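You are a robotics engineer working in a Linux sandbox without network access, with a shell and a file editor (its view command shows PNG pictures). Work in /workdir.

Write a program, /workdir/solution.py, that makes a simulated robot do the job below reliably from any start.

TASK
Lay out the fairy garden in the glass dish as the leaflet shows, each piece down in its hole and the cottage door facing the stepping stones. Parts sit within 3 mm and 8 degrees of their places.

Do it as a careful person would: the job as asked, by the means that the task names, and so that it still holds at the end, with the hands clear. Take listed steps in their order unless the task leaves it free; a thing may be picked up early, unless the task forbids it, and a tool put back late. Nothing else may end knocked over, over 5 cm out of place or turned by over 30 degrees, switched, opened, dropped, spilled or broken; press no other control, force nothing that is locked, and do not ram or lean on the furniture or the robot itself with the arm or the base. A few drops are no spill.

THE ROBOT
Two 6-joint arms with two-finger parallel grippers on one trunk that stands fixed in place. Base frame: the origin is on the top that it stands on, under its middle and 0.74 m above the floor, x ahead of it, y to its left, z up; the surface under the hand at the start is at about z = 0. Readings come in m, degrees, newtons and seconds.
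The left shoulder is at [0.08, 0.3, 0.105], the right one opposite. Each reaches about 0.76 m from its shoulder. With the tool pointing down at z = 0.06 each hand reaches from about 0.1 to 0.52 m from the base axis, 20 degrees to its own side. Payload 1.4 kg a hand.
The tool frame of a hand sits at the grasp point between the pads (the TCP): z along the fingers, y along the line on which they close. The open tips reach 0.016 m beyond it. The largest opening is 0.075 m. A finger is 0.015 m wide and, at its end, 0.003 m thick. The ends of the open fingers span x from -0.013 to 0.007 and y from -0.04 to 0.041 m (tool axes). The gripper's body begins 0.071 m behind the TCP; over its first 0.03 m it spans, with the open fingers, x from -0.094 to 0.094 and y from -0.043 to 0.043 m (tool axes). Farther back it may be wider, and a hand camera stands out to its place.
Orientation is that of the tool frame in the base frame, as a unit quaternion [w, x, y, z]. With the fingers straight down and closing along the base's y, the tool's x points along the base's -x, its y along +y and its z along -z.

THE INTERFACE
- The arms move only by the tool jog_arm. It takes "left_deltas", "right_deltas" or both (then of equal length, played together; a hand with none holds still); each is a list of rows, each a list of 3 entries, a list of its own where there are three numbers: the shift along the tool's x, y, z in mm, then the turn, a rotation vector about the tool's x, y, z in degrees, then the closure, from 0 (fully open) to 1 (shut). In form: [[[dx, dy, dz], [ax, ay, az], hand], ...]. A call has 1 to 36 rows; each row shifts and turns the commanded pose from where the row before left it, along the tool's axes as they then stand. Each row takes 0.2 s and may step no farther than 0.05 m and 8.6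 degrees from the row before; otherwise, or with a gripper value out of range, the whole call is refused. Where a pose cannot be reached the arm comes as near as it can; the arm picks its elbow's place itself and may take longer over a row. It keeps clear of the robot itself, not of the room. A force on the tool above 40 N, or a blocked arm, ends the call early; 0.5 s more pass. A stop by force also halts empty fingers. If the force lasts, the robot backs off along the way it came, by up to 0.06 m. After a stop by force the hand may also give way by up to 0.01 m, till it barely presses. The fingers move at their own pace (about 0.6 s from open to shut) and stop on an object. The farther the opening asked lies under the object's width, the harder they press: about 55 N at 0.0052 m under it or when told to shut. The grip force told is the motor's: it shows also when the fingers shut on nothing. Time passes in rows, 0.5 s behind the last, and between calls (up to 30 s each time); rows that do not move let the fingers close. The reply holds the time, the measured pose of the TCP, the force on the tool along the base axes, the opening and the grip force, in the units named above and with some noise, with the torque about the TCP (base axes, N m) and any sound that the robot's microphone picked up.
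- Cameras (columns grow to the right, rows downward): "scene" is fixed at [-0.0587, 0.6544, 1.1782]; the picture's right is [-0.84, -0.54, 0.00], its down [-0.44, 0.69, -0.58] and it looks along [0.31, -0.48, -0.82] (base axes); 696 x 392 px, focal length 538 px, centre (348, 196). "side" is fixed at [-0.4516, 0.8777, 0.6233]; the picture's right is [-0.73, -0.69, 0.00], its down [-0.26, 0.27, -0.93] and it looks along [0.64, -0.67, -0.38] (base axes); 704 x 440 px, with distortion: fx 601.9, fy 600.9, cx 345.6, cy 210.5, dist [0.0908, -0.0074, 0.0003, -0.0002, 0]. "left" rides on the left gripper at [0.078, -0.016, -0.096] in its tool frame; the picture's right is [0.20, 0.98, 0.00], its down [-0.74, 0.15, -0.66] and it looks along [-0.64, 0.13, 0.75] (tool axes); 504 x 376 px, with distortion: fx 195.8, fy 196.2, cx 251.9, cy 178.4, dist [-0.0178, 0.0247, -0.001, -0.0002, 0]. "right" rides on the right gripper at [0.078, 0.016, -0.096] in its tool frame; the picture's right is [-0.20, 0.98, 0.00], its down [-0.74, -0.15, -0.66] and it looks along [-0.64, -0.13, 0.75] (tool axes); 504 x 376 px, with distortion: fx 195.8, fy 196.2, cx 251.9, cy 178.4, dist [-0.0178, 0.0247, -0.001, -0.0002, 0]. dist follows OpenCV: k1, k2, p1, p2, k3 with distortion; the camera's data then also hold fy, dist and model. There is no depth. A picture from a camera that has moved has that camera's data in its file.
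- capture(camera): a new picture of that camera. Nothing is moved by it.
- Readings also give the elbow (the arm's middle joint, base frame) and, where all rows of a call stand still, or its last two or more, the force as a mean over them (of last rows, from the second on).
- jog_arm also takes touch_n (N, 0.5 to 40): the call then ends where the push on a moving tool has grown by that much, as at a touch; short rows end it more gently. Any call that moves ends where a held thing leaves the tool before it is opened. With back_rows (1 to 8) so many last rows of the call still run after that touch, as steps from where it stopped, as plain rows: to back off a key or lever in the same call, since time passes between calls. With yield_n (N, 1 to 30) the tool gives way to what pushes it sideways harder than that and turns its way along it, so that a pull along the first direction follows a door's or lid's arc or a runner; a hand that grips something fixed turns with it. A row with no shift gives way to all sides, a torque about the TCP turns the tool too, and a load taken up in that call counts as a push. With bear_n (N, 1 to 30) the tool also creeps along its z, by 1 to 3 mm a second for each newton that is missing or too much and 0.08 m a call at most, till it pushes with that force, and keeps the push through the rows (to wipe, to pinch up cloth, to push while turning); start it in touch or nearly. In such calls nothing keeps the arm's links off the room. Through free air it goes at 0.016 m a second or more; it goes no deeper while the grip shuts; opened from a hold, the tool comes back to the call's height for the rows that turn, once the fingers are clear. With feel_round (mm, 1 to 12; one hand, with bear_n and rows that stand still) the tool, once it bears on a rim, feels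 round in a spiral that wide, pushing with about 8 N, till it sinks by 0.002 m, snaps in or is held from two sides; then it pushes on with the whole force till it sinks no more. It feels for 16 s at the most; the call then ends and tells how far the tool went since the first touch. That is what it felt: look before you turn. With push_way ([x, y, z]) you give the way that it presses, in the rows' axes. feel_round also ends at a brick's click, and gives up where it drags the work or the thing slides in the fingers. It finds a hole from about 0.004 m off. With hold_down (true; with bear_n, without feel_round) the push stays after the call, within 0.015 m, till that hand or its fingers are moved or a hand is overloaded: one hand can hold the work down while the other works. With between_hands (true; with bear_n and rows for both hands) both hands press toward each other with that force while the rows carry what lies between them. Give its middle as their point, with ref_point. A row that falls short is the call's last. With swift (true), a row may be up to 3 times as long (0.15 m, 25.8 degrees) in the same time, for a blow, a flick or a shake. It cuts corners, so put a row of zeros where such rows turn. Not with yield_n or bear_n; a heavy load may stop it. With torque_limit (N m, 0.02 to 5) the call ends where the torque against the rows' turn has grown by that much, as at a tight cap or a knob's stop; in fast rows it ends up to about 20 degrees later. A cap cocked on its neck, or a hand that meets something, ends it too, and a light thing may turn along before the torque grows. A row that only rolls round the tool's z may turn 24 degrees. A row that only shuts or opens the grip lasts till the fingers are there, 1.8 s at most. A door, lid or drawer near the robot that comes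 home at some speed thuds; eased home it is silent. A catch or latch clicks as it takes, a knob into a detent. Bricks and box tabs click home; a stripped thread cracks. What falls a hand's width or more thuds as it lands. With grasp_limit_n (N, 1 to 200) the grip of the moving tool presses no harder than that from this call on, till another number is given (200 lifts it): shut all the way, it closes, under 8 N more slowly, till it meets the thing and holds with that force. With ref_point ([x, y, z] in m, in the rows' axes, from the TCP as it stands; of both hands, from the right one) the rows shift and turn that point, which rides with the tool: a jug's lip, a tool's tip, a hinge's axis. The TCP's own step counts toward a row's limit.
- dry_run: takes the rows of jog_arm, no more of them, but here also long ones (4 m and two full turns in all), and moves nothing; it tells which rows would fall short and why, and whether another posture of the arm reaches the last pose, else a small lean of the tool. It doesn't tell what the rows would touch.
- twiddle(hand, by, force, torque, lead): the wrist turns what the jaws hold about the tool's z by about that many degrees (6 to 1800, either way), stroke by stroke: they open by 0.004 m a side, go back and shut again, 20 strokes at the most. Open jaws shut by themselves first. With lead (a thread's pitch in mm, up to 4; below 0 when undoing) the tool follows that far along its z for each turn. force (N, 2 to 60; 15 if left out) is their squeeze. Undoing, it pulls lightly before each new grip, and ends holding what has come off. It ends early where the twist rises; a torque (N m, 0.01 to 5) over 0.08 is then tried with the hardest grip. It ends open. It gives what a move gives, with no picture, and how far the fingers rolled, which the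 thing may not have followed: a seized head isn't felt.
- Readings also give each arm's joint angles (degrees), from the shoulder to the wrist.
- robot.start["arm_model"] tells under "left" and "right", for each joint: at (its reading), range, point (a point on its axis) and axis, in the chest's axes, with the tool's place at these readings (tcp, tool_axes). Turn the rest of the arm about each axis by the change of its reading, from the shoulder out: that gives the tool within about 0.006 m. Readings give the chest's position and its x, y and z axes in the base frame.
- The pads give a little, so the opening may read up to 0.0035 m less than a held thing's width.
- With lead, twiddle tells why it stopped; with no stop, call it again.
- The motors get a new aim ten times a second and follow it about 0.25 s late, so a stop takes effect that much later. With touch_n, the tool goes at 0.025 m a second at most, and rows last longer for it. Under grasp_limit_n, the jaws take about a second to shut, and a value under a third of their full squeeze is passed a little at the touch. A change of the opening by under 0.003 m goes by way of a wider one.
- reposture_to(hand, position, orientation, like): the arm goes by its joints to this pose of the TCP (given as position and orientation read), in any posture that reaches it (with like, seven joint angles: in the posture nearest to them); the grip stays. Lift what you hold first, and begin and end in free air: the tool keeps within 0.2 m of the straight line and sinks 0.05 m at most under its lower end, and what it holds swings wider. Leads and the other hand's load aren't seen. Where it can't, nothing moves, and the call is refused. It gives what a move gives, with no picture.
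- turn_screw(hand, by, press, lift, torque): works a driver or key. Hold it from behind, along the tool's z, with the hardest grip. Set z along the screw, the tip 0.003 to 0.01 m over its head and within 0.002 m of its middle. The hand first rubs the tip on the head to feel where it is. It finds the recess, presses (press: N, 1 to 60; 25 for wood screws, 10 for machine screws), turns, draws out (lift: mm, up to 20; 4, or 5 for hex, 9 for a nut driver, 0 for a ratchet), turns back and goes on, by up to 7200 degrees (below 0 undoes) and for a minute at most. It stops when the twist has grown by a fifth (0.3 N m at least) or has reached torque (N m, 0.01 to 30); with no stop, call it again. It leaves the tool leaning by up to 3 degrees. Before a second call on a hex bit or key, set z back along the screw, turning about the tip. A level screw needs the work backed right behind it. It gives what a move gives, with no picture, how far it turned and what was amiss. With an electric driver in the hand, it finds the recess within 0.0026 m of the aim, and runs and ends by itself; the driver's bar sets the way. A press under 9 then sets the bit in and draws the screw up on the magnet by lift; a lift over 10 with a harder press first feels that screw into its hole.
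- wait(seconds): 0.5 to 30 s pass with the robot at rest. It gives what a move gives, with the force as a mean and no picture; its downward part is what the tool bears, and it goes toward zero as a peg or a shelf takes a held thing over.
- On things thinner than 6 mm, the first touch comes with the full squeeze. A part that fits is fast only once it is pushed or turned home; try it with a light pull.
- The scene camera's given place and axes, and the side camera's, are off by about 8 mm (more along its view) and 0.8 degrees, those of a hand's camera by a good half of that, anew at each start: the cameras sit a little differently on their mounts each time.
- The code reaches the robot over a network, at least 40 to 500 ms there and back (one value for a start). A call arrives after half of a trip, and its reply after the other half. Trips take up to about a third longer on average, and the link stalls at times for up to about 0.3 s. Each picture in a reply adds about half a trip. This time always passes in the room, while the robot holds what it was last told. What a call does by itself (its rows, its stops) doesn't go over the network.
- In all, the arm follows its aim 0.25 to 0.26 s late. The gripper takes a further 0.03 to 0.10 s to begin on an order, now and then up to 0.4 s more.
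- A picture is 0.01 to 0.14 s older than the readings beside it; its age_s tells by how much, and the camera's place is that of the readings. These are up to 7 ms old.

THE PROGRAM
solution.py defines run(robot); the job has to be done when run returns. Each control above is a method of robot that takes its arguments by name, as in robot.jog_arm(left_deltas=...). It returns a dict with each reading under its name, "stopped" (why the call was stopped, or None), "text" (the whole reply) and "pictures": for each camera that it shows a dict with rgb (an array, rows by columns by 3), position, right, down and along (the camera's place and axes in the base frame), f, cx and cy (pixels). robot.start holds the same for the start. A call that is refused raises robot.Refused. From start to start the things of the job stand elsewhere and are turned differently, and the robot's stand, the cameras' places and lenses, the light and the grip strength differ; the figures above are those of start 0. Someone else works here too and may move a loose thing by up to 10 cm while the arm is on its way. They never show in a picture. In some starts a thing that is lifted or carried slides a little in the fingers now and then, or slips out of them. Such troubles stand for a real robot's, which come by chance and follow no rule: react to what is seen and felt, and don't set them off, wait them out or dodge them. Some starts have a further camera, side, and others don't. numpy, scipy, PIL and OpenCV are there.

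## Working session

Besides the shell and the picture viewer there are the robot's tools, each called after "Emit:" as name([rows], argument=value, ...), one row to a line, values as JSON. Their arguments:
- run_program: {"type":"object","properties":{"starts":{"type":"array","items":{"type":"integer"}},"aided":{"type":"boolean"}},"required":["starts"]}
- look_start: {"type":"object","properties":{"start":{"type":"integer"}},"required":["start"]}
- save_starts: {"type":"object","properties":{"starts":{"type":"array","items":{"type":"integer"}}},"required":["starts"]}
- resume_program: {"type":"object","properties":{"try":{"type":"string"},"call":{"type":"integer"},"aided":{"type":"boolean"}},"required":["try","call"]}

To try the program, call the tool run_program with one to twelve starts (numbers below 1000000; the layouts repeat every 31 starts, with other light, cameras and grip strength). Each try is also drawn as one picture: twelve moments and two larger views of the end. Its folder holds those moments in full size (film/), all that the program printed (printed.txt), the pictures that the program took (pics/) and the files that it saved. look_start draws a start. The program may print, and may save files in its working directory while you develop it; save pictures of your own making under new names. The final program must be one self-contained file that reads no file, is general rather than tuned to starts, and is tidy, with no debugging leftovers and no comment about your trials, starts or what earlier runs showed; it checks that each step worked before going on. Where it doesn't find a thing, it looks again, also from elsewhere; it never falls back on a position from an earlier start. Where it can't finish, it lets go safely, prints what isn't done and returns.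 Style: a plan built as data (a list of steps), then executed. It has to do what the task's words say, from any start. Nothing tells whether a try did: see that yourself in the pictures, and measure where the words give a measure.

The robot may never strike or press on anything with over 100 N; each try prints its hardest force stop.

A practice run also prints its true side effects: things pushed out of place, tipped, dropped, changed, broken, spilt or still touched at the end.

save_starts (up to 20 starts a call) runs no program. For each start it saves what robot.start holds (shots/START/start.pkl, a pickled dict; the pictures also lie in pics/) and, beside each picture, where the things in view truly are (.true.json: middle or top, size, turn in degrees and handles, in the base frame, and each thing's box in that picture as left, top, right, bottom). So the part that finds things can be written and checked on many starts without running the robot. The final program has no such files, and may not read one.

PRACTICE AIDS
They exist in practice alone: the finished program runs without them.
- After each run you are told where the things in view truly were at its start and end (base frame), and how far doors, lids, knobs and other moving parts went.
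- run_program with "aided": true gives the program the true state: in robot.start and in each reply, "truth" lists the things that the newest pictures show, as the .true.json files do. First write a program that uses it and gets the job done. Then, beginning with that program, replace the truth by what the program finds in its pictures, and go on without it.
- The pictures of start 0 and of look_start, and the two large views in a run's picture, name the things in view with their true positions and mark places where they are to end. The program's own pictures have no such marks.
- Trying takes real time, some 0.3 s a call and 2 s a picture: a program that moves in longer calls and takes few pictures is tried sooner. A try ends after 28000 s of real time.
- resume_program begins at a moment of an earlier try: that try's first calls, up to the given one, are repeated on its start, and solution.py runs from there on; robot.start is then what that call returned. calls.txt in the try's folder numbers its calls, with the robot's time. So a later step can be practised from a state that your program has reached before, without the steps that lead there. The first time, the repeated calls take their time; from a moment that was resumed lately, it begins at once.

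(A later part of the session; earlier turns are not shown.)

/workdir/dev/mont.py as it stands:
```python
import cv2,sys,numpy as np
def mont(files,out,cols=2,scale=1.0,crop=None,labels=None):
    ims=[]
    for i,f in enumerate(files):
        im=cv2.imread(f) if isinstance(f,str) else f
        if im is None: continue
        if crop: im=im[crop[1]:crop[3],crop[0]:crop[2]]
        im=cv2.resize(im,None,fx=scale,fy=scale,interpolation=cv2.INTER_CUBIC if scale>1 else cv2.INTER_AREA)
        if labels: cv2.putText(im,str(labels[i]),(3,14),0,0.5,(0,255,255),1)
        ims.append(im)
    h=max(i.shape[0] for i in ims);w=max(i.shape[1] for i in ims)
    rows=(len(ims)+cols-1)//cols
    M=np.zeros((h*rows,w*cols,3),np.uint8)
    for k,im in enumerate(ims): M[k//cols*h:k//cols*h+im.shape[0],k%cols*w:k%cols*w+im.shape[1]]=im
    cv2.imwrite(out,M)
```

View /workdir/tmp/a.png

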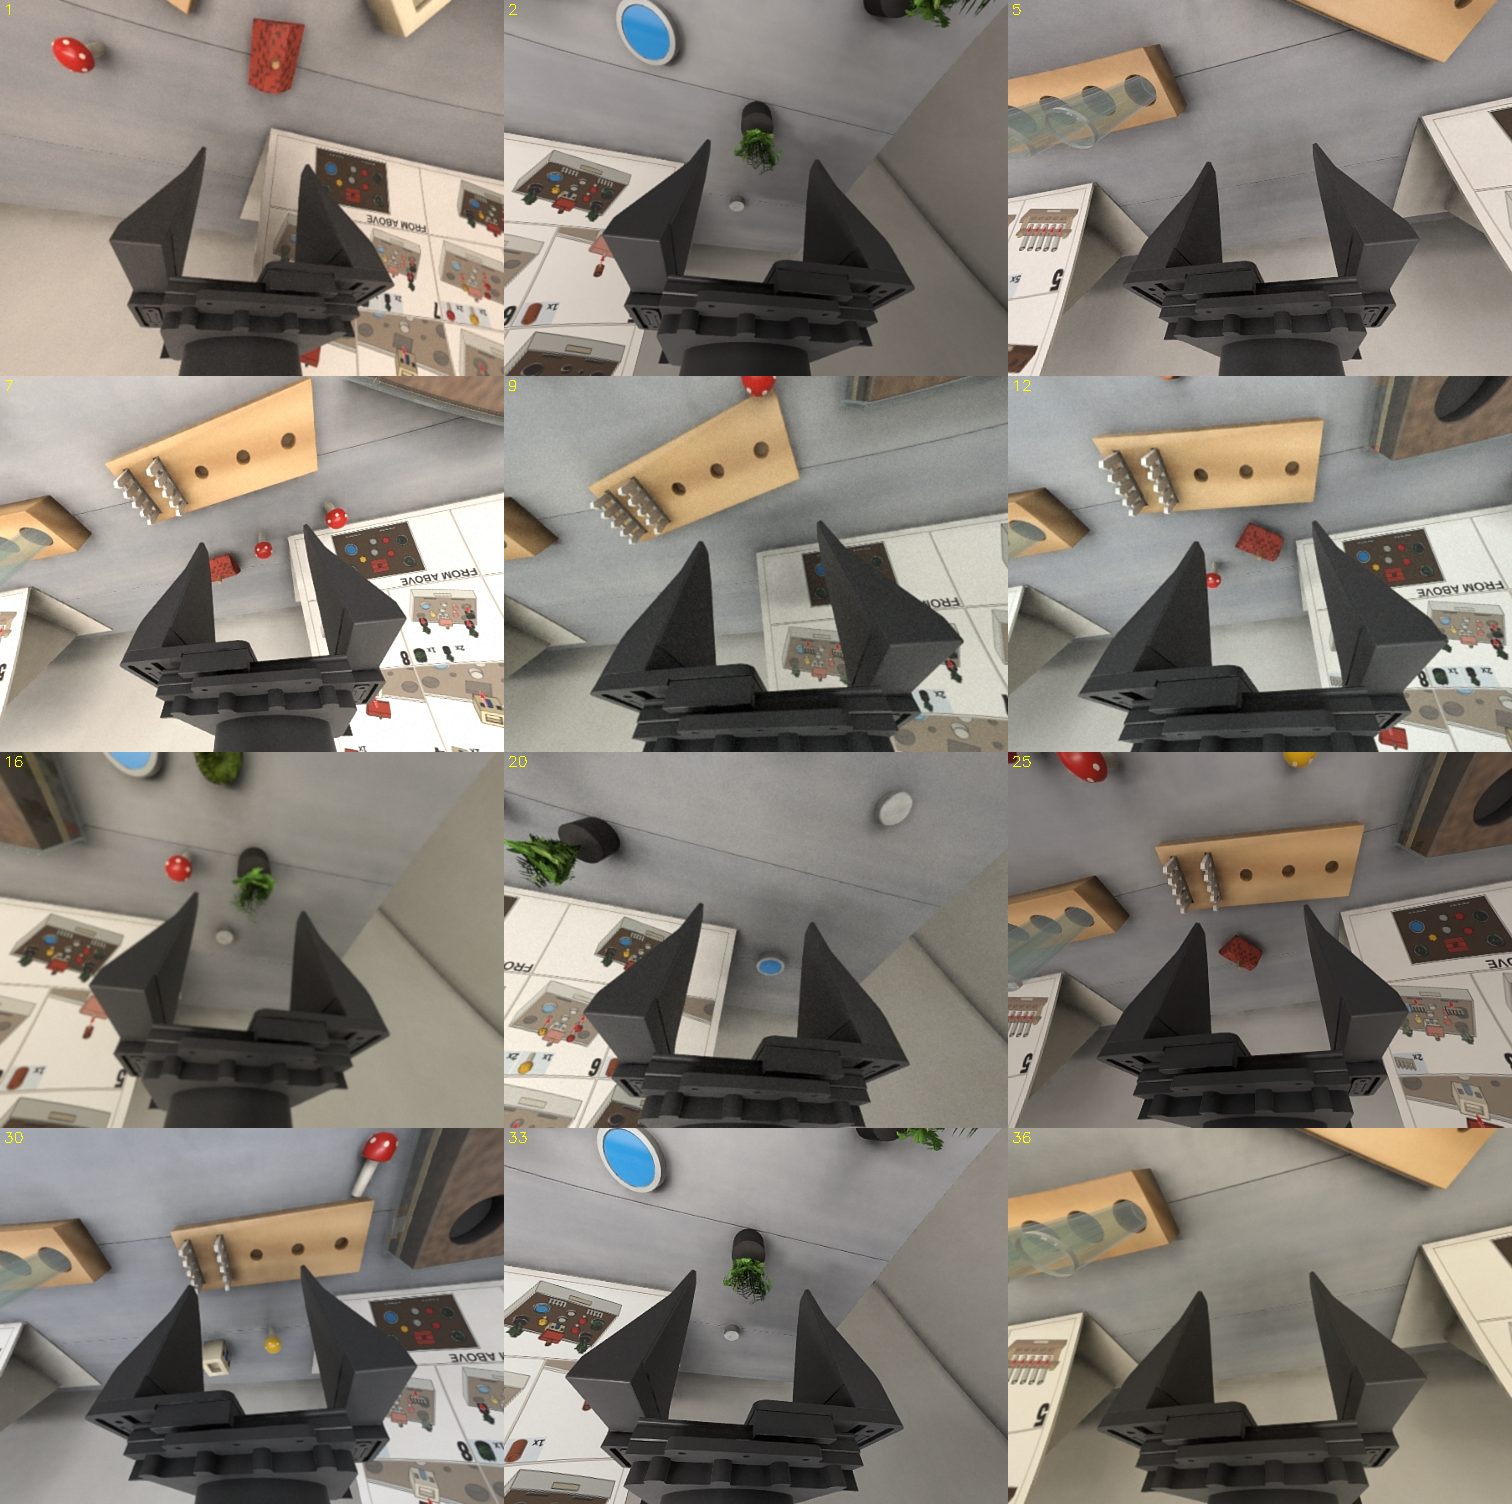

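```bash
cd /workdir; cat > dev/base.py <<'E'
import numpy as np, cv2, pickle
from scipy.spatial.transform import Rotation as Rot
np.set_printoptions(precision=4,suppress=True,linewidth=170)
BASE={'left':np.array([.06,.3,.105]),'right':np.array([.06,-.3,.105])}
L1,L2,BEND=.264,np.hypot(.245,.06),np.arctan2(.06,.245)
LO=np.radians([-148,-88,2,-88,-88,-118]);HI=np.radians([148,118,175,88,88,118])
def rx(a): c,s=np.cos(a),np.sin(a); return np.array([[1,0,0],[0,c,-s],[0,s,c]])
def ry(a): c,s=np.cos(a),np.sin(a); return np.array([[c,0,s],[0,1,0],[-s,0,c]])
def rz(a): c,s=np.cos(a),np.sin(a); return np.array([[c,-s,0],[s,c,0],[0,0,1]])
def pose(R=np.eye(3),p=(0,0,0)):
    T=np.eye(4);T[:3,:3]=R;T[:3,3]=p;return T
inv=np.linalg.inv
DOWN=np.diag([-1.,1,-1])
def frames(side,q):
    F=[pose(rz(q[0]),BASE[side])]
    F.append(F[-1]@pose(ry(q[1]),(.02,0,0)))
    F.append(F[-1]@pose(ry(q[2]),(0,0,.264)))
    F.append(F[-1]@pose(ry(q[3]),(-.06,0,.245)))
    F.append(F[-1]@pose(rx(q[4]),(0,0,.074)))
    F.append(F[-1]@pose(rz(q[5])))
    F.append(F[-1]@pose(p=(.044,0,.1663)))
    return F
def fk(side,q): return frames(side,q)[-1]
def ik(side,T):
    R=T[:3,:3];w=T[:3,3]-R@[.044,0,.1663]-BASE[side]
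    q0=np.arctan2(w[1],w[0]);A=rz(-q0)@R;z=A[:,2]
    q4=-np.arcsin(np.clip(z[1],-1,1));p=np.arctan2(z[0],z[2])%(2*np.pi)
    B=rx(-q4)@ry(-p)@A;q5=np.arctan2(B[1,0],B[0,0])
    u=np.hypot(w[0],w[1])-.02-.074*np.sin(p);v=w[2]-.074*np.cos(p)
    c=(u*u+v*v-L1*L1-L2*L2)/(2*L1*L2)
    if abs(c)>1: return None
    e=np.arccos(c);q1=np.arctan2(u,v)-np.arctan2(L2*np.sin(e),L1+L2*np.cos(e));q2=e+BEND
    return np.array([q0,q1,q2,p-q1-q2,q4,q5])
def reach(side,T,m=1.5):
    q=ik(side,T);m=np.radians(m)
    return q is not None and (q>LO+m).all() and (q<HI-m).all()
def tool(side,p,tilt=0,roll=0,lean=0):
    az=np.arctan2(p[1]-BASE[side][1],p[0]-BASE[side][0])
    return pose(rz(az)@ry(-np.radians(tilt))@rx(np.radians(lean))@rz(np.radians(roll))@DOWN,p)
def rv(R): return Rot.from_matrix(R[:3,:3]).as_rotvec()
def Rv(v): return Rot.from_rotvec(v).as_matrix()
class Arm:
    def __init__(s,robot,side):
        s.robot=robot;s.side=side;s.grip=0.;s.read(robot.start);s.cmd=s.T.copy();s.log=[]
    def read(s,r):
        s.r=r;q=r[s.side+'_orientation'];s.T=pose(Rot.from_quat(list(q[1:])+[q[0]]).as_matrix(),r[s.side+'_position'])
        s.F=np.array(r[s.side+'_contact_force']);s.w=r[s.side+'_gripper_width']
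    def follow(s,path,**kw):
        for i in range(0,len(path),36):
            rows=[];c=s.cmd
            for T in path[i:i+36]:
                D=inv(c)@T;rows.append([(D[:3,3]*1000).tolist(),np.degrees(rv(D)).tolist(),s.grip]);c=T
            r=s.robot.jog_arm(**{s.side+'_deltas':rows},**kw);s.read(r);s.cmd=c.copy()
            if r['stopped'] or 'bear_n' in kw:
                if r['stopped']: print('STOP',r['stopped'])
                s.cmd=s.T.copy();return r
        return r
    def line(s,T,step=.03,**kw):
        D=inv(s.cmd)@T;v=rv(D);n=int(max(np.linalg.norm(D[:3,3])/step,np.degrees(np.linalg.norm(v))/8))+1
        return s.follow([s.cmd@pose(Rv(v*k/n),D[:3,3]*k/n) for k in range(1,n+1)],**kw)
    def joint(s,T):
        a,b=ik(s.side,s.cmd),ik(s.side,T);n=1
        while True:
            P=[fk(s.side,a+(b-a)*k/n) for k in range(n+1)]
            if all(np.linalg.norm((inv(x)@y)[:3,3])<.045 and np.degrees(np.linalg.norm(rv(inv(x)@y)))<8.3 for x,y in zip(P,P[1:])): break
            n+=1
        return s.follow(P[1:]+[P[-1]])
    def jaws(s,w,**kw):
        s.grip=float(np.clip(1-w/.075,0,1));return s.follow([s.cmd],**kw)
    def snap(s,tag='',cam=None):
        r=s.robot.capture(camera=cam or s.side);p=dict(r['pictures'][cam or s.side])
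        p.update(side=s.side,cam=cam or s.side,tag=tag,T=s.T,cmd=s.cmd.copy(),F=s.F,w=s.w,truth=r.get('truth'),joints=s.r[s.side+'_joint angles'],M=s.r[s.side+'_moment'])
        s.log.append(p);return p
E
cat > solution.py <<'E'
import sys; sys.path.insert(0,'/workdir/dev')
from base import *
def run(robot):
    rng=np.random.default_rng(1);log=[]
    dish=np.array([t for t in robot.start['truth'] if t['name']=='planting dish'][0]['centre'])
    A={h:Arm(robot,h) for h in ('left','right')}
    for h,a in A.items():
        print(np.degrees(ik(h,a.T)),robot.start[h+'_joint angles'],np.abs(fk(h,ik(h,a.T))-a.T).max())
        a.log=log
        a.joint(tool(h,BASE[h]+[.2,0,.13],25))
    for h,a in A.items():
        n=0
        while n<18:
            p=dish+[rng.uniform(-.16,.06),rng.uniform(-.2,.2),0];p[2]=rng.uniform(.10,.24)
            T=tool(h,p,rng.uniform(0,30),rng.uniform(-110,110),rng.uniform(-15,15))
            if not reach(h,T,3): continue
            c=T@[.078,0,-.096,1];d=T[:3,:3].T@(dish-c[:3])
            if abs(np.degrees(np.arctan2(-d[0],d[2]))-28)>12 or abs(d[1]/d[2])>.4: continue
            if (T@[-.1,0,-.07,1])[0]>.47: continue
            a.joint(T);a.snap('dish');n+=1
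            print(np.degrees(ik(h,a.T)-ik(h,T)).round(2),(a.T-T)[:3,3]*1000,a.F)
        a.joint(tool(h,BASE[h]+[.2,0,.13],25))
        for w in (.06,.04,.02,0,.075):
            a.jaws(w);a.snap('jaw');print(w,a.w,a.r[h+'_gripper_force'])
    a.snap('scene','scene')
    pickle.dump(log,open('log.pkl','wb'))
E
```

```text
(no output)
```

Emit:
run_program(starts=[2,33,16], aided=true)

```text
start 2: the program ran to its end; ended at 128 s after 97 calls; force stops 0; side effects: none; picture: runs/004_start2/film.png
truly, at the start (base frame, m): planting dish middle [0.275, -0.015, 0.028], turned -83.0 degrees; stepping stone middle [0.559, 0.302, 0.008], turned -120.0 degrees; stepping stone middle [0.435, -0.044, 0.008], turned 176.0 degrees; toy pond middle [0.359, 0.191, 0.008], turned 169.0 degrees; moss plug middle [0.259, 0.303, 0.018], turned 130.0 degrees; toy cottage middle [0.193, -0.45, 0.021], turned 100.0 degrees; button fern middle [0.286, 0.369, 0.041], turned 177.0 degrees; button fern middle [0.411, 0.296, 0.041], turned 151.0 degrees; red toadstool middle [0.574, -0.326, 0.023], turned -133.0 degrees; red toadstool middle [0.468, -0.458, 0.023], turned -177.0 degrees; yellow toadstool middle [0.217, -0.314, 0.023], turned -165.0 degrees; picket fence middle [0.405, -0.33, 0.03], turned 0.0 degrees; picket fence middle [0.405, -0.365, 0.03], turned 0.0 degrees; cottage roof middle [0.079, -0.091, 0.021], turned 100.0 degrees; chimney pot middle [0.282, -0.304, 0.01], turned 131.0 degrees; ornament holder middle [0.405, -0.28, 0.01], turned -90.0 degrees
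truly, at the end (base frame, m): planting dish middle [0.275, -0.015, 0.028], turned -83.0 degrees; stepping stone middle [0.559, 0.302, 0.008], turned -120.0 degrees; stepping stone middle [0.435, -0.044, 0.008], turned 176.0 degrees; toy pond middle [0.359, 0.191, 0.008], turned 169.0 degrees; moss plug middle [0.259, 0.303, 0.018], turned 130.0 degrees; toy cottage middle [0.193, -0.45, 0.021], turned 100.0 degrees; button fern middle [0.286, 0.369, 0.041], turned 177.0 degrees; button fern middle [0.411, 0.296, 0.041], turned 151.0 degrees; red toadstool middle [0.574, -0.326, 0.023], turned -133.0 degrees; red toadstool middle [0.468, -0.458, 0.023], turned -177.0 degrees; yellow toadstool middle [0.217, -0.314, 0.023], turned -165.0 degrees; picket fence middle [0.405, -0.33, 0.03], turned 0.0 degrees; picket fence middle [0.405, -0.365, 0.03], turned 0.0 degrees; cottage roof middle [0.079, -0.091, 0.021], turned 100.0 degrees; chimney pot middle [0.282, -0.304, 0.01], turned 131.0 degrees; ornament holder middle [0.405, -0.28, 0.01], turned -90.0 degrees
[ 1.8536 -3.8458  2.4984] [2.2 0.  0.3]
[-0.31 -0.94  1.23 -0.81 -0.65 -0.45] [-1.5971  0.7747  0.3606] [-2.9  2.7 -1.8]
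[ 0.15  0.46 -0.29  0.66  0.4   0.17] [-1.0855  1.0465 -1.7914] [ 3.2 -2.4  1. ]
[ 0.06 -0.71  0.72 -0.73  0.24 -0.35] [-0.6675  0.5551 -0.0238] [-1.2  2.7 -1.6]
[-0.38  0.31 -0.28  0.29 -0.19 -0.01] [-0.5587 -0.8627  0.0862] [1.1 0.7 0.1]
[ 0.39 -0.07  0.58  0.34 -0.01  0.57] [-0.0962  3.8679 -3.3988] [ 1.1  3.  -0.8]
[-0.25 -0.66  0.98  0.27  0.15 -0.77] [-4.8556  3.4112 -2.8622] [ 0.   0.9 -1.5]
[-0.46  0.19  0.66 -0.76 -0.32  0.28] [-0.1046 -1.1016 -4.013 ] [-0.9  0.  -0.9]
[ 0.25 -0.29  0.6   0.53 -0.18  0.2 ] [-1.7319  4.2842 -2.8455] [-1.5  2.7 -1.6]
[ 0.26 -0.02  1.5  -1.33 -0.22  0.23] [ 2.1549  0.3462 -6.9945] [ 0.4 -0.9 -1.4]
[-0.24 -0.59 -0.31 -0.01  0.54 -0.24] [-1.6131 -2.2252  4.7949] [-1.8  0.  -0.1]
[ 0.29  0.13 -0.15 -1.03  0.47 -0.42] [ 0.0805 -3.6818  0.457 ] [ 1.2 -1.3  1.9]
0.06 0.0601 0.0
0.04 0.04 0.0
0.02 0.02 0.0
0 0.0 45.3
0.075 0.0746 0.1
[-0.23 -0.66  0.82 -0.18  0.58  0.35] [ 0.7476 -4.3718  0.4688] [ 1.7 -1.3  0. ]
[ 0.43  0.28 -0.2  -0.61  0.51 -0.16] [ 3.0271  1.7936 -0.1626] [0.2 0.3 2.3]
[-0.08 -0.66  0.98 -0.02 -0.29 -0.08] [-1.6371 -3.4694 -1.8412] [ 0.2 -3.8 -2.7]
[ 0.32 -0.26 -0.71  0.55  0.49  0.4 ] [0.1065 0.4328 4.1593] [0.7 1.3 1.6]
[-0.34  0.47  0.4  -0.48 -0.74 -0.72] [ 0.4475  0.9586 -3.0305] [ 0.  -0.6 -2. ]
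[-0.12  0.2  -0.17  0.4  -0.67  0.43] [-1.6531 -0.2131 -1.2641] [0.5 1.1 1.8]
[-0.11  0.44 -0.36  0.38 -0.4   0.71] [-0.6776 -0.0382 -0.9543] [1.1 0.  1.5]
[ 0.38 -0.28  0.57 -0.5   0.6  -0.48] [ 0.2186  0.3307 -0.4558] [-2.8 -1.3 -1.5]
[-0.39  0.66 -0.8   0.74  0.53 -0.63] [ 3.4709 -1.6092 -0.2431] [0.9 1.2 1.6]
[ 0.36  0.78 -0.88  0.38 -0.45  0.28] [-0.8918  3.1442  1.9502] [0.  0.9 1.6]
[ 0.02 -0.49  0.7   0.18 -0.28  0.7 ] [-2.7731 -3.5158 -1.2722] [-0.6 -1.9 -0.2]
[ 0.2  -0.62  0.72 -0.57  0.46 -0.26] [-0.5052 -1.0069 -0.0664] [ 0.1  1.4 -0.3]
[-0.04  1.33 -1.47  1.11  0.26 -0.13] [ 2.3278  0.2462 -0.6899] [4.4 2.5 0.9]
[-0.35  0.47  0.61 -0.55 -0.57  0.37] [ 0.549  -0.049  -5.9227] [ 0.7  0.9 -0.1]
[-0.03  0.49 -0.7  -0.4  -0.09 -0.45] [1.9052 3.595  2.1244] [0.2 1.3 0.7]
[ 0.39  0.31 -0.97  0.75  0.52  0.35] [-0.2395 -0.0153  2.9167] [-0.9  1.   1. ]
[ 0.25  0.23 -0.09 -0.62 -0.12  0.84] [-0.4856  3.4013  0.4421] [ 1.8  0.  -0.3]
[ 0.38 -0.37  0.32 -0.18 -0.45 -0.43] [-2.1503  1.6416 -0.0346] [-2.  -0.8 -1.4]
0.06 0.0601 0.0
0.04 0.04 0.1
0.02 0.02 0.1
0 0.0 45.5
0.075 0.0749 0.1

start 33: the program ran to its end; ended at 130 s after 97 calls; force stops 0; side effects: none; picture: runs/004_start33/film.png
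truly, at the start (base frame, m): planting dish middle [0.275, -0.015, 0.028], turned -83.0 degrees; stepping stone middle [0.559, 0.302, 0.008], turned -120.0 degrees; stepping stone middle [0.435, -0.044, 0.008], turned 176.0 degrees; toy pond middle [0.359, 0.191, 0.008], turned 169.0 degrees; moss plug middle [0.259, 0.303, 0.018], turned 130.0 degrees; toy cottage middle [0.193, -0.45, 0.021], turned 100.0 degrees; button fern middle [0.286, 0.369, 0.041], turned 177.0 degrees; button fern middle [0.411, 0.296, 0.041], turned 151.0 degrees; red toadstool middle [0.574, -0.326, 0.023], turned -133.0 degrees; red toadstool middle [0.468, -0.458, 0.023], turned -177.0 degrees; yellow toadstool middle [0.217, -0.314, 0.023], turned -165.0 degrees; picket fence middle [0.405, -0.33, 0.03], turned 0.0 degrees; picket fence middle [0.405, -0.365, 0.03], turned 0.0 degrees; cottage roof middle [0.079, -0.091, 0.021], turned 100.0 degrees; chimney pot middle [0.282, -0.304, 0.01], turned 131.0 degrees; ornament holder middle [0.405, -0.28, 0.01], turned -90.0 degrees
truly, at the end (base frame, m): planting dish middle [0.275, -0.015, 0.028], turned -83.0 degrees; stepping stone middle [0.559, 0.302, 0.008], turned -120.0 degrees; stepping stone middle [0.435, -0.044, 0.008], turned 176.0 degrees; toy pond middle [0.359, 0.191, 0.008], turned 169.0 degrees; moss plug middle [0.259, 0.303, 0.018], turned 130.0 degrees; toy cottage middle [0.193, -0.45, 0.021], turned 100.0 degrees; button fern middle [0.286, 0.369, 0.041], turned 177.0 degrees; button fern middle [0.411, 0.296, 0.041], turned 151.0 degrees; red toadstool middle [0.574, -0.326, 0.023], turned -133.0 degrees; red toadstool middle [0.468, -0.458, 0.023], turned -177.0 degrees; yellow toadstool middle [0.217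, -0.314, 0.023], turned -165.0 degrees; picket fence middle [0.405, -0.33, 0.03], turned 0.0 degrees; picket fence middle [0.405, -0.365, 0.03], turned 0.0 degrees; cottage roof middle [0.079, -0.091, 0.021], turned 100.0 degrees; chimney pot middle [0.282, -0.304, 0.01], turned 131.0 degrees; ornament holder middle [0.405, -0.28, 0.01], turned -90.0 degrees
 -3.3458  1.5984] [1.9 0.3 1. ]
[-0.21 -0.68  0.37 -0.19 -0.65 -0.35] [-0.4971  0.7747  2.3606] [-3.   2.5 -1.5]
[ 0.17  0.68 -0.57  0.72  0.32  0.56] [-0.1855  0.6465 -1.4914] [ 1.5 -1.8  1.6]
[ 0.12 -0.56  0.69 -0.5   0.29 -0.21] [-0.7675  1.2551 -0.6238] [-1.7  3.  -1.5]
[-0.89  0.31 -0.13  0.07 -0.71 -0.79] [-0.9587 -1.2627 -0.5138] [ 1.2 -2.6  2.1]
[ 0.49 -0.03  0.56  0.76  0.26  0.74] [-1.1962  5.0679 -3.7988] [-0.1  1.6 -2.1]
[ 0.01 -0.21  0.86  0.01  0.22 -0.35] [-2.5556  2.5112 -3.9622] [-1.2  2.2 -2.4]
[-0.41  0.57  0.47 -0.67 -0.71  0.29] [ 1.3954 -0.6016 -5.113 ] [ 0.1 -0.4 -1.2]
[ 0.34 -0.63  0.94  0.39 -0.2   0.16] [-2.0319  5.2842 -2.6455] [-1.   1.7 -1.8]
[ 0.44  0.56  0.17 -0.1  -0.39  0.42] [ 3.6549  0.7462 -4.1945] [ 0.1  0.5 -0.5]
[-0.34 -0.51 -0.38  0.52  0.37 -0.37] [-3.0131 -1.0252  4.3949] [-0.4 -0.6  1.5]
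[ 0.21  0.11 -0.33 -0.73  0.76 -0.28] [-0.8195 -3.3818  0.657 ] [ 1.1 -0.7 -0.6]
0.06 0.06 0.2
0.04 0.0399 0.1
0.02 0.0201 0.0
0 0.0 44.7
0.075 0.075 0.1
[-0.27 -0.48  0.35  0.32  0.65  0.66] [ 0.8476 -4.9718  1.4688] [-0.3 -1.7 -0.7]
[ 0.32  0.83 -0.52 -0.68  0.46 -0.45] [ 5.0271  2.6936 -0.3626] [0.5 1.9 1.3]
[-0.34 -0.56  0.82  0.   -0.7  -0.4 ] [-1.4371 -3.1694 -1.4412] [ 1.3 -1.4 -0.5]
[ 0.54 -0.34 -0.34  0.23  0.75  0.61] [-0.3935  0.6328  2.8593] [0.4 1.5 1.1]
[-0.29  0.52  0.53 -0.73 -0.61 -0.46] [ 1.1475  1.4586 -3.8305] [-0.2 -0.3 -1.3]
[ 0.1   0.49 -0.52  0.53 -0.33  0.64] [-1.4531  0.6869 -0.2641] [ 1.2 -0.1 -1.2]
[-0.7   0.25 -0.49  0.52 -0.8  -0.22] [ 0.7224 -0.7382 -0.0543] [0.7 1.6 1.8]
[ 0.27 -0.42  0.65 -0.57  0.55 -0.59] [ 0.4186 -0.1693 -0.1558] [-1.3 -2.  -2. ]
[-0.29  0.94 -1.13  0.89  0.65 -0.44] [ 3.7709 -0.7092 -0.0431] [1.4 1.2 1.8]
[ 0.01  0.39 -0.64  0.39 -0.53  0.64] [-1.1918  1.7442  1.7502] [0.2 1.6 1. ]
[-0.36 -0.71  0.77  0.31 -0.44  0.55] [-1.7731 -5.2158 -0.6722] [-0.7 -2.3 -0.5]
[ 0.15 -0.39  0.4  -0.51  0.55 -0.45] [ 0.5948 -0.5069  0.0336] [-0.4 -0.4 -0.5]
[ 0.22  0.92 -0.65  0.47  0.62  0.29] [ 1.0278  0.3462 -2.2899] [2.2 1.9 1.5]
[-0.17  0.85  0.48 -0.63 -0.61  0.67] [ 0.149   1.551  -7.4227] [ 0.1 -0.4 -2.1]
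[-0.15  0.45 -0.55 -0.59 -0.14 -0.22] [2.3052 3.995  1.7244] [ 1.9  0.8 -1.1]
[ 0.31  0.36 -0.95  0.92  0.75  0.31] [ 0.0605 -1.0153  2.2167] [-0.5  1.5  1.8]
[-0.48  0.37 -0.34 -0.54 -0.79  0.26] [0.3144 3.6013 1.1421] [1.  0.6 0.8]
[ 0.19 -0.24  0.57 -0.65 -0.35 -0.53] [-0.2503  1.6416 -1.4346] [-2.3 -0.6 -0.9]
0.06 0.06 0.1
0.04 0.0399 0.0
0.02 0.0201 0.1
0 0.0 45.2
0.075 0.075 0.0

start 16: the program ran to its end; ended at 133 s after 97 calls; force stops 0; side effects: none; picture: runs/004_start16/film.png
truly, at the start (base frame, m): planting dish middle [0.316, -0.006, 0.028], turned -91.0 degrees; stepping stone middle [0.238, 0.3, 0.008], turned 79.0 degrees; stepping stone middle [0.503, 0.277, 0.008], turned -144.0 degrees; toy pond middle [0.322, 0.187, 0.008], turned 72.0 degrees; moss plug middle [0.318, 0.254, 0.018], turned 83.0 degrees; toy cottage middle [0.142, -0.092, 0.021], turned -83.0 degrees; button fern middle [0.399, 0.297, 0.041], turned 32.0 degrees; button fern middle [0.195, 0.193, 0.041], turned 114.0 degrees; red toadstool middle [0.406, 0.226, 0.023], turned -127.0 degrees; red toadstool middle [0.194, -0.19, 0.023], turned -62.0 degrees; yellow toadstool middle [0.3, -0.344, 0.023], turned -177.0 degrees; picket fence middle [0.421, -0.335, 0.03], turned 3.0 degrees; picket fence middle [0.423, -0.37, 0.03], turned 3.0 degrees; cottage roof middle [0.206, -0.347, 0.021], turned 117.0 degrees; chimney pot middle [0.151, -0.422, 0.01], turned -79.0 degrees; ornament holder middle [0.418, -0.285, 0.01], turned -87.0 degrees
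truly, at the end (base frame, m): planting dish middle [0.316, -0.006, 0.028], turned -91.0 degrees; stepping stone middle [0.238, 0.3, 0.008], turned 79.0 degrees; stepping stone middle [0.503, 0.277, 0.008], turned -144.0 degrees; toy pond middle [0.322, 0.187, 0.008], turned 72.0 degrees; moss plug middle [0.318, 0.254, 0.018], turned 83.0 degrees; toy cottage middle [0.142, -0.092, 0.021], turned -83.0 degrees; button fern middle [0.399, 0.297, 0.041], turned 32.0 degrees; button fern middle [0.195, 0.193, 0.041], turned 114.0 degrees; red toadstool middle [0.406, 0.226, 0.023], turned -127.0 degrees; red toadstool middle [0.194, -0.19, 0.023], turned -62.0 degrees; yellow toadstool middle [0.3, -0.344, 0.023], turned -177.0 degrees; picket fence middle [0.421, -0.335, 0.03], turned 3.0 degrees; picket fence middle [0.423, -0.37, 0.03], turned 3.0 degrees; cottage roof middle [0.206, -0.347, 0.021], turned 117.0 degrees; chimney pot middle [0.151, -0.422, 0.01], turned -79.0 degrees; ornament holder middle [0.418, -0.285, 0.01], turned -87.0 degrees
 1.292   1.2844 -4.7993] [ 2.4 -2.4  0.9]
[ 0.2   0.57 -0.67 -0.84  0.77  0.73] [ 3.0536 -5.1458  2.6984] [-0.6 -1.7  1. ]
[-0.07 -0.54  0.59 -0.89 -0.61 -0.17] [ 1.9029 -0.0253  0.5606] [-2.9  1.3 -1.9]
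[ 0.32  0.73 -0.25  0.43  0.6   0.44] [-0.3855  0.8465 -3.3914] [ 1.9 -1.  -0.2]
[-0.02 -0.59  0.78 -0.69  0.46 -0.9 ] [-1.9675  0.3551 -0.9238] [-1.5  2.5 -0.4]
[-0.75  0.32 -0.72  0.99 -0.56 -0.46] [-2.0587 -0.8627  1.3862] [ 3.2 -1.6  2.1]
[ 0.12 -0.36  0.8  -1.1   0.61  0.3 ] [-0.0693 -1.8273 -1.5372] [-1.8  4.  -2.1]
[-1.02  1.17 -0.95  0.55 -1.02 -0.03] [ 0.1038 -2.2321 -0.1988] [ 0.4 -1.4  1.7]
[ 0.19 -0.62  0.47  0.77  0.52 -0.68] [-4.2556  3.7112 -0.6622] [-1.1  1.8 -1.6]
[-0.37 -0.5   0.24 -0.14 -0.44  0.51] [-1.7319 -0.0158  1.1545] [-3.4  1.8 -2.2]
[-0.02  0.79 -0.47 -0.77  0.32 -0.66] [ 1.8517 -4.7146  0.7847] [ 1.3 -2.6  2.4]
[-0.17 -0.48  0.64 -0.64 -0.4   0.53] [-0.2451  0.6462 -1.1945] [-2.5  1.6 -3.5]
0.06 0.06 0.0
0.04 0.04 0.1
0.02 0.02 0.1
0 0.0 39.7
0.075 0.0746 0.1
[ 0.12  0.06 -0.98  0.93 -0.33  0.03] [-1.381   0.64    4.0703] [1.  0.3 1. ]
[ 0.2  -0.45  0.64 -0.65  0.32  0.33] [-0.1973  0.168  -0.483 ] [-1.8 -3.4 -3.4]
[ 0.11 -0.47 -0.08  0.15  0.41  0.28] [-0.1524 -0.8718  3.5688] [-2.9 -2.7 -2.9]
[ 0.41  0.81 -0.62  0.54  0.34 -0.22] [ 0.4271  0.6936 -0.2626] [1.  0.6 1.6]
[-0.27 -0.24  0.    0.28 -0.5  -0.22] [-0.7371 -1.5694  1.0588] [ 0.1 -1.3 -1.5]
[ 0.25 -0.88 -0.4   0.88  0.17  0.39] [-2.8935 -0.3672  6.1593] [-0.1  0.5 -0.2]
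[-0.05  0.29 -0.2   0.64 -0.25  0.68] [-1.4531 -1.1131 -1.4641] [0.8 1.6 0.9]
[-0.42  0.58 -0.64  1.08 -0.41  0.54] [ 0.1224 -2.0382 -1.0543] [0.7 1.1 1.9]
[ 0.59  0.37  0.58 -0.66  0.5  -0.16] [ 0.8236  0.8352 -4.0462] [0.  1.4 0. ]
[-0.43 -0.49 -0.26  1.14 -0.48  0.61] [-3.3814 -4.3693  2.3442] [-1.  -1.4 -0.4]
[-0.38  0.73 -0.26  0.41  0.55 -0.45] [ 3.2709 -2.1092 -3.4431] [2.3 2.1 2.5]
[ 0.67  0.99 -0.83  0.81 -0.17  0.7 ] [-2.2918  2.9442 -0.1498] [1.7 1.9 1.8]
[ 0.14 -0.79  0.38 -0.36 -0.14  0.03] [-1.5273 -0.1034  3.3919] [-1.5 -3.  -1.5]
[ 0.26  0.73 -0.88  1.03 -0.37  0.28] [-2.3731  1.2842 -0.8722] [0.9 3.5 1.3]
[ 0.31 -0.52  0.25 -0.54  0.33 -0.35] [-0.5052  0.9931  1.9336] [-2.3 -1.5 -2.7]
[ 0.56  1.12 -0.92  0.98  0.79  0.66] [-1.1722  1.3462 -2.9899] [2.6 1.7 1.6]
[-0.18  0.77  0.44 -0.72 -0.42  0.52] [ 1.149   1.551  -7.0227] [ 1.9  0.3 -1.3]
[ 0.41  0.79 -0.81  0.65  0.25 -0.36] [-0.2948  0.695   0.7244] [1.  1.7 1.8]
0.06 0.06 0.1
0.04 0.04 0.1
0.02 0.02 0.1
0 0.0 40.2
0.075 0.075 0.0
```

```bash
cd /workdir; ls runs
```

```text
003_start0
004_start16
004_start2
004_start33
```

```bash
cd /workdir; python3 -c "
import sys;sys.path.insert(0,'dev')
from mont import *
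import pickle
L=pickle.load(open('runs/004_start33/log.pkl','rb'))
I=[0,1,2,3,4,5,6,20,21]
mont([L[i]['rgb'][:,:,::-1].copy() for i in I],'tmp/a.png',3,1,labels=I)
"
```

```text
(no output)
```

View /workdir/tmp/a.png

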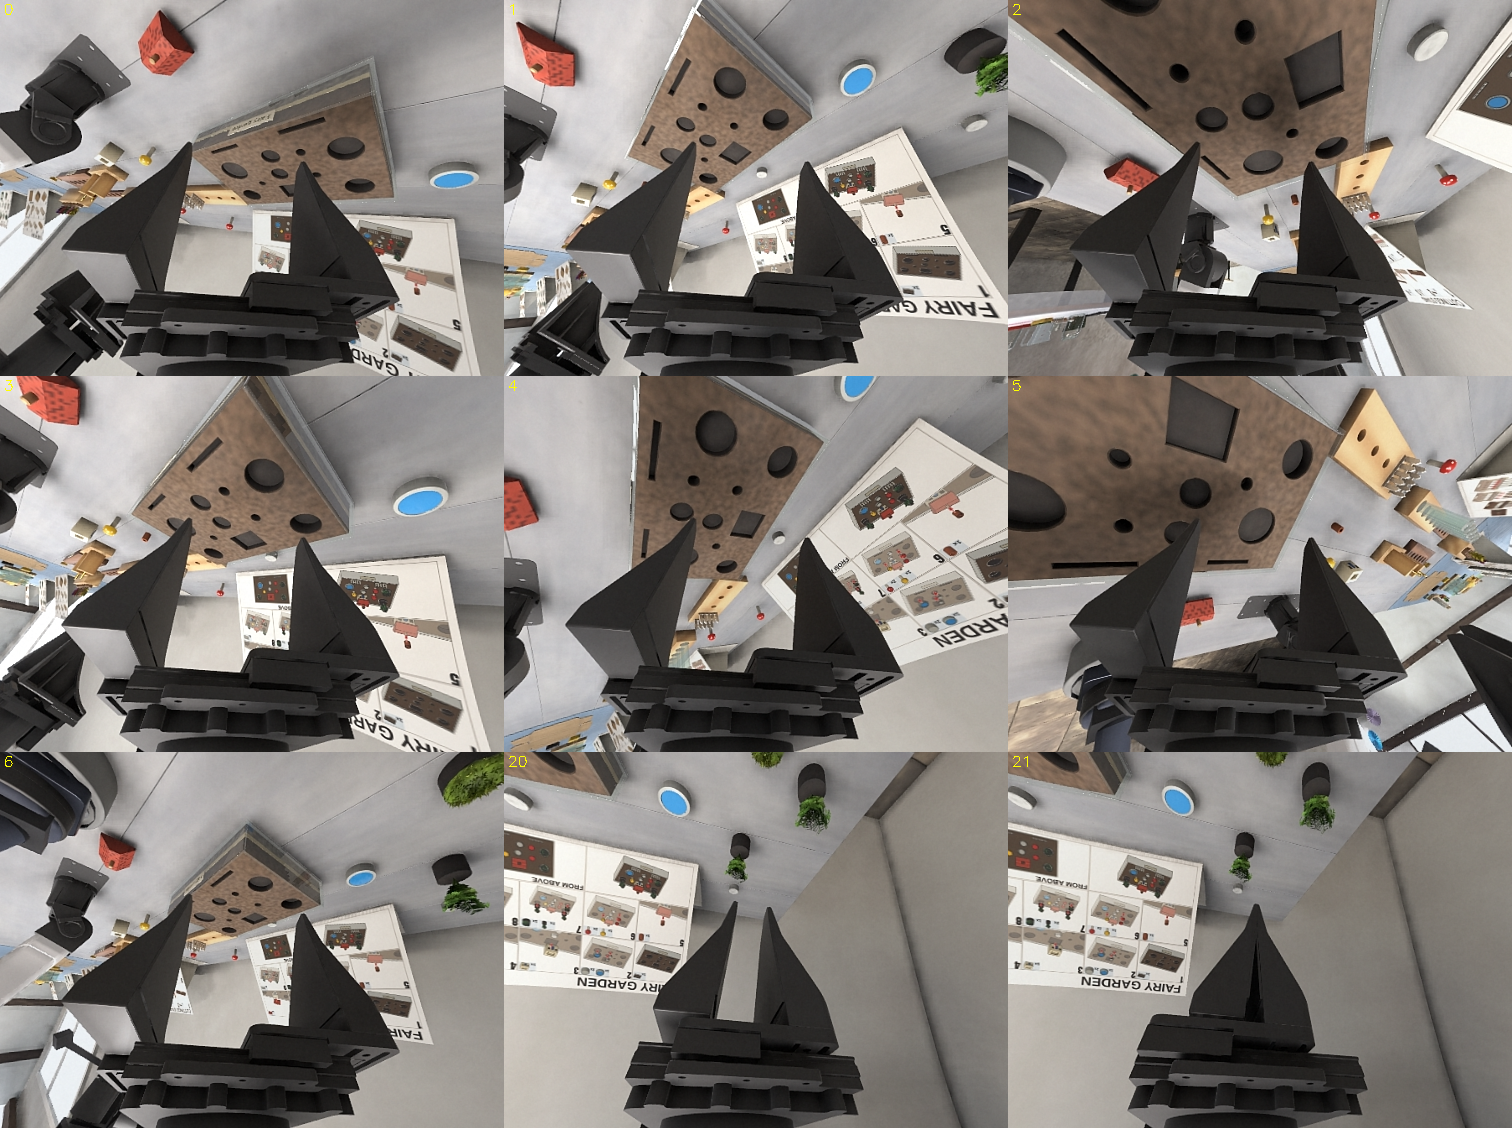

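```bash
cd /workdir; cat > dev/vis.py <<'E'
from base import *
def cam_T(p): return pose(np.array([p['right'],p['down'],p['along']]).T,p['position'])
def ortho_T(T):
    u,_,v=np.linalg.svd(T[:3,:3]);return pose(u@v,T[:3,3])
def xf(T,P): return np.asarray(P)@T[:3,:3].T+T[:3,3]
def proj(p,Pc):
    z=np.maximum(Pc[...,2],1e-3);x=np.clip(Pc[...,0]/z,-3,3);y=np.clip(Pc[...,1]/z,-3,3)
    k1,k2,p1,p2,k3=p.get('dist',np.zeros(5));r=x*x+y*y;g=1+r*(k1+r*(k2+r*k3))
    return np.stack([p['cx']+p['f']*(x*g+2*p1*x*y+p2*(r+2*x*x)),p['cy']+p.get('fy',p['f'])*(y*g+p1*(r+2*y*y)+2*p2*x*y)],-1)
def rays(p,uv):
    K=np.array([[p['f'],0,p['cx']],[0,p.get('fy',p['f']),p['cy']],[0,0,1]])
    n=cv2.undistortPoints(np.asarray(uv,float).reshape(-1,1,2),K,np.array(p.get('dist',np.zeros(5)),float)).reshape(-1,2)
    return np.c_[n,np.ones(len(n))]
def ortho(p,Tco,xs,ys,z):
    X,Y=np.meshgrid(xs,ys);uv=proj(p,xf(Tco,np.stack([X,Y,X*0+z],-1))).astype(np.float32)
    return cv2.remap(p['rgb'],uv[...,0],uv[...,1],cv2.INTER_CUBIC)
def thing(p,name): return [t for t in p['truth'] if t['name']==name]
E
python3 -c "
import sys;sys.path.insert(0,'dev')
from mont import *
from vis import *
L=pickle.load(open('runs/004_start33/log.pkl','rb'))
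D=pose(rz(np.radians(-83)),[.275,-.015,0])
I=[1,4,len(L)-1,25]
mont([ortho(L[i],inv(cam_T(L[i]))@D,np.arange(-.15,.15,.0005),np.arange(.11,-.11,-.0005),.052)[:,:,::-1].copy() for i in I],'tmp/a.png',2,1,labels=I)
"
```

```text
(no output)
```

View /workdir/tmp/a.png

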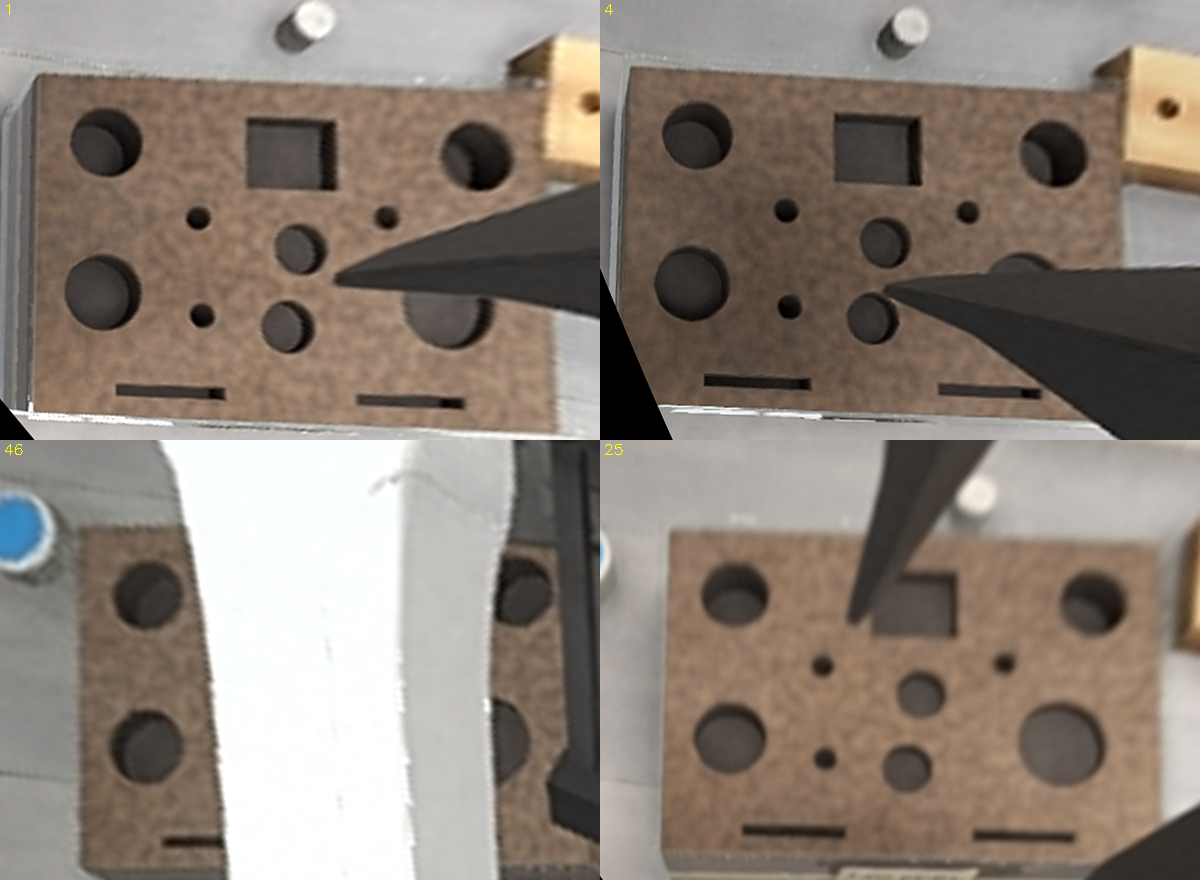

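```bash
cd /workdir; cat > dev/ba.py <<'E'
import sys;sys.path.insert(0,'/workdir/dev')
from vis import *
from mont import mont
from scipy.optimize import least_squares
from scipy.ndimage import map_coordinates,gaussian_filter1d
H=[[-95,50,17.5],[92,50,17.5],[-48,14,6],[46,18,6],[-44,-35,6],[4,0,12.8],[-1,-38,12.8],[-95,-25,19],[78,-24,23],[0,48,23,19],[-60,-73,27,3],[60,-73,27,3]]
def pts(H):
    P=[];N=[];I=[]
    for k,h in enumerate(H):
        if len(h)==3:
            a=np.linspace(0,2*np.pi,32,endpoint=False);n=np.c_[np.cos(a),np.sin(a)];p=n*h[2]
        else:
            t=np.linspace(-.85,.85,12);s=np.linspace(-.8,.8,8) if h[3]>8 else np.array([-.2,.2])
            p=np.r_[np.c_[t,t*0+1],np.c_[t,t*0-1],np.c_[s*0+1,s],np.c_[s*0-1,s]];n=np.trunc(p);p=p*h[2:]
        P.append(p+h[:2]);N.append(n);I+=[k]*len(p)
    P=np.vstack(P)/1000;N=np.vstack(N)
    return np.c_[P,0*P[:,0]],np.c_[N,0*N[:,0]],np.array(I)
def dT(x): return pose(Rv(x[:3]),x[3:6])
def brown(rgb):
    f=cv2.GaussianBlur(rgb.astype(np.float32),(0,0),1);return np.clip(((f[...,0]-f[...,2])/(f[...,0]+f[...,2]+30)-.08)/.1,0,1)
def coarse(p,T):
    xs=np.arange(-.19,.19,.002);ys=np.arange(-.15,.15,.002)
    b=brown(ortho(p,T,xs,ys,0));best=(-9,)
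    for a in np.radians(np.arange(-8,9,2)):
      for s in (.9,.95,1,1.05,1.1):
        X,Y=np.meshgrid(xs[20:-20],ys[20:-20]);U=(np.cos(a)*X+np.sin(a)*Y)*1000/s;V=(-np.sin(a)*X+np.cos(a)*Y)*1000/s
        t=((abs(U)<131)&(abs(V)<85)).astype(np.float32)-.5
        for h in H: t[(np.hypot(U-h[0],V-h[1])<h[2]) if len(h)==3 else (abs(U-h[0])<h[2])&(abs(V-h[1])<h[3])]=-2
        m=cv2.matchTemplate(b,t,cv2.TM_CCORR);_,v,_,l=cv2.minMaxLoc(m)
        if v>best[0]: best=(v,a,s,(np.array(l)-20)*.002)
    P=pts(H)[0];uv=proj(p,xf(T@pose(rz(best[1]),np.r_[best[3],0]),P*best[2]))
    ok=(uv>0).all(1)&(uv<[504,376]).all(1)
    return T@dT(least_squares(lambda x:(proj(p,xf(T@dT(x),P))-uv)[ok].ravel(),np.zeros(6)).x)
def edges(p,T,H,R):
    P,N,I=pts(H);uv=proj(p,xf(T,P));t=proj(p,xf(T,P+1e-4*np.cross([0,0,1],N)))-uv;n=np.c_[t[:,1],-t[:,0]];n/=np.linalg.norm(n,axis=1)[:,None]+1e-12
    n*=np.sign((n*(proj(p,xf(T,P+1e-4*N))-uv)).sum(1))[:,None]
    s=np.arange(-R-3,R+3.01,.25);Q=uv[:,None]+n[:,None]*s[None,:,None]
    g=map_coordinates(p['rgb']@[.3,.59,.11],[Q[...,1],Q[...,0]],order=1);d=gaussian_filter1d(g,3,axis=1,order=1)*4
    k=d[:,12:-12].argmax(1)+12;r=np.arange(len(k));a,b,c=d[r,k-1],d[r,k],d[r,k+1]
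    off=s[k]+.25*.5*(a-c)/np.minimum(a-2*b+c,-1e-6)
    br=map_coordinates(brown(p['rgb']),[Q[...,1],Q[...,0]],order=1)
    ok=(b>3)&(b>=a)&(b>=c)&(br[r,k+11]>.5)&(uv>6).all(1)&(uv<[498,370]).all(1)
    return ok,uv+n*off[:,None],n
def fit(p,T,H,Rs=(6,4,3,2,2)):
    P=pts(H)[0]
    for R in Rs:
        ok,e,n=edges(p,T,H,R)
        r=least_squares(lambda x:((proj(p,xf(T@dT(x),P))-e)*n).sum(1)[ok],np.zeros(6),loss='cauchy',f_scale=R/6,x_scale=[1,1,1,.1,.1,.1]);T=T@dT(r.x)
    return T,ok,e,n,np.median(abs(r.fun))
if __name__=='__main__':
    V=[]
    for run in sys.argv[1:]:
        for p in pickle.load(open(run+'/log.pkl','rb')):
            if p['tag']!='dish': continue
            t=thing(p,'planting dish')[0];D=pose(rz(np.radians(t['yaw'])),t['centre'][:2]+[.052])
            T,ok,e,n,m=fit(p,coarse(p,inv(ortho_T(cam_T(p)))@D),H)
            p.update(Tcd=T,D=D,run=run,fit=(ok,e,n));print(ok.sum(),round(m,2),end=' | ')
            if ok.sum()>150 and m<.6: V.append(p)
    def unpack(v):
        o=[];k=0
        for h in H: o.append(v[k:k+len(h)]);k+=len(h)
        return o
    for it in range(4):
        v0=np.concatenate(H)
        def f(v):
            P=pts(unpack(v))[0]
            return np.concatenate([((proj(p,xf(p['Tcd'],P))-p['fit'][1])*p['fit'][2]).sum(1)[p['fit'][0]]+v[-1] for p in V])
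        r=least_squares(f,np.r_[v0,0],loss='cauchy',f_scale=.3);H=unpack(r.x);print('\n',np.median(abs(r.fun)),r.x[-1])
        for p in V:
            T,ok,e,n,m=fit(p,p['Tcd'],H,(2,2));p.update(Tcd=T,fit=(ok,e,n),m=m)
    for h in H: print(h.round(2))
    pickle.dump(V,open('/workdir/tmp/V.pkl','wb'))
E
time python3 dev/ba.py runs/004_start2 runs/004_start33 runs/004_start16
```

```text
350 0.19 | 347 0.26 | 296 0.41 | 369 0.25 | 353 0.33 | 292 0.41 | 357 0.17 | 274 0.41 | 330 0.55 | 288 0.43 | 348 0.22 | 366 0.18 | 374 0.29 | 339 0.38 | 319 0.4 | 335 0.32 | 329 0.29 | 384 0.21 | 269 0.33 | 318 0.19 | 360 0.2 | 270 0.28 | 307 0.38 | 350 0.27 | 352 0.3 | 256 0.23 | 306 0.32 | 337 0.17 | 276 0.47 | 295 0.31 | 312 0.35 | 314 0.48 | 312 0.25 | 369 0.23 | 355 0.19 | 350 0.27 | 349 0.18 | 368 0.22 | 288 0.4 | 375 0.21 | 353 0.26 | 278 0.39 | 357 0.15 | 282 0.49 | 321 0.56 | 292 0.4 | 327 0.23 | 355 0.15 | 369 0.27 | 337 0.34 | 324 0.45 | 337 0.26 | 332 0.29 | 374 0.21 | 332 0.46 | 337 0.21 | 373 0.24 | 296 0.3 | 325 0.41 | 371 0.28 | 358 0.33 | 306 0.32 | 342 0.34 | 355 0.25 | 334 0.52 | 355 0.33 | 341 0.35 | 360 0.42 | 348 0.23 | 384 0.26 | 375 0.2 | 378 0.27 | 374 0.33 | 340 0.31 | 326 0.35 | 296 0.45 | 346 0.36 | 346 0.39 | 295 0.46 | 322 0.23 | 306 0.51 | 324 0.57 | 279 0.73 | 328 0.28 | 370 0.32 | 360 0.29 | 382 0.38 | 325 0.56 | 298 0.25 | 349 0.37 | 313 0.22 | 352 0.27 | 347 0.37 | 333 0.19 | 377 0.25 | 292 0.32 | 119 0.64 | 85 0.72 | 335 0.2 | 344 0.3 | 352 0.26 | 129 0.35 | 363 0.28 | 306 0.48 | 372 0.38 | 325 0.32 | 343 0.46 | 330 0.22 | 
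 0.19143025020224175 -0.16116242356014232

 0.16018860112787814 -0.1617173011040639

 0.14483590029378995 -0.16258986977996173

 0.13441438151901347 -0.16568460327574222
[-94.25  51.04  18.  ]
[92.96 51.3  17.89]
[-47.47  13.92   5.95]
[47.18 18.01  5.95]
[-44.9  -35.25   5.99]
[ 4.14  0.19 13.22]
[ -2.34 -39.1   13.18]
[-94.59 -25.54  19.14]
[ 77.15 -24.11  22.94]
[-0.24 48.95 22.81 18.58]
[-60.24 -73.56  26.8    3.05]
[ 58.12 -73.02  26.39   2.98]
real	0m37.942s
user	0m42.015s
sys	0m0.475s
```

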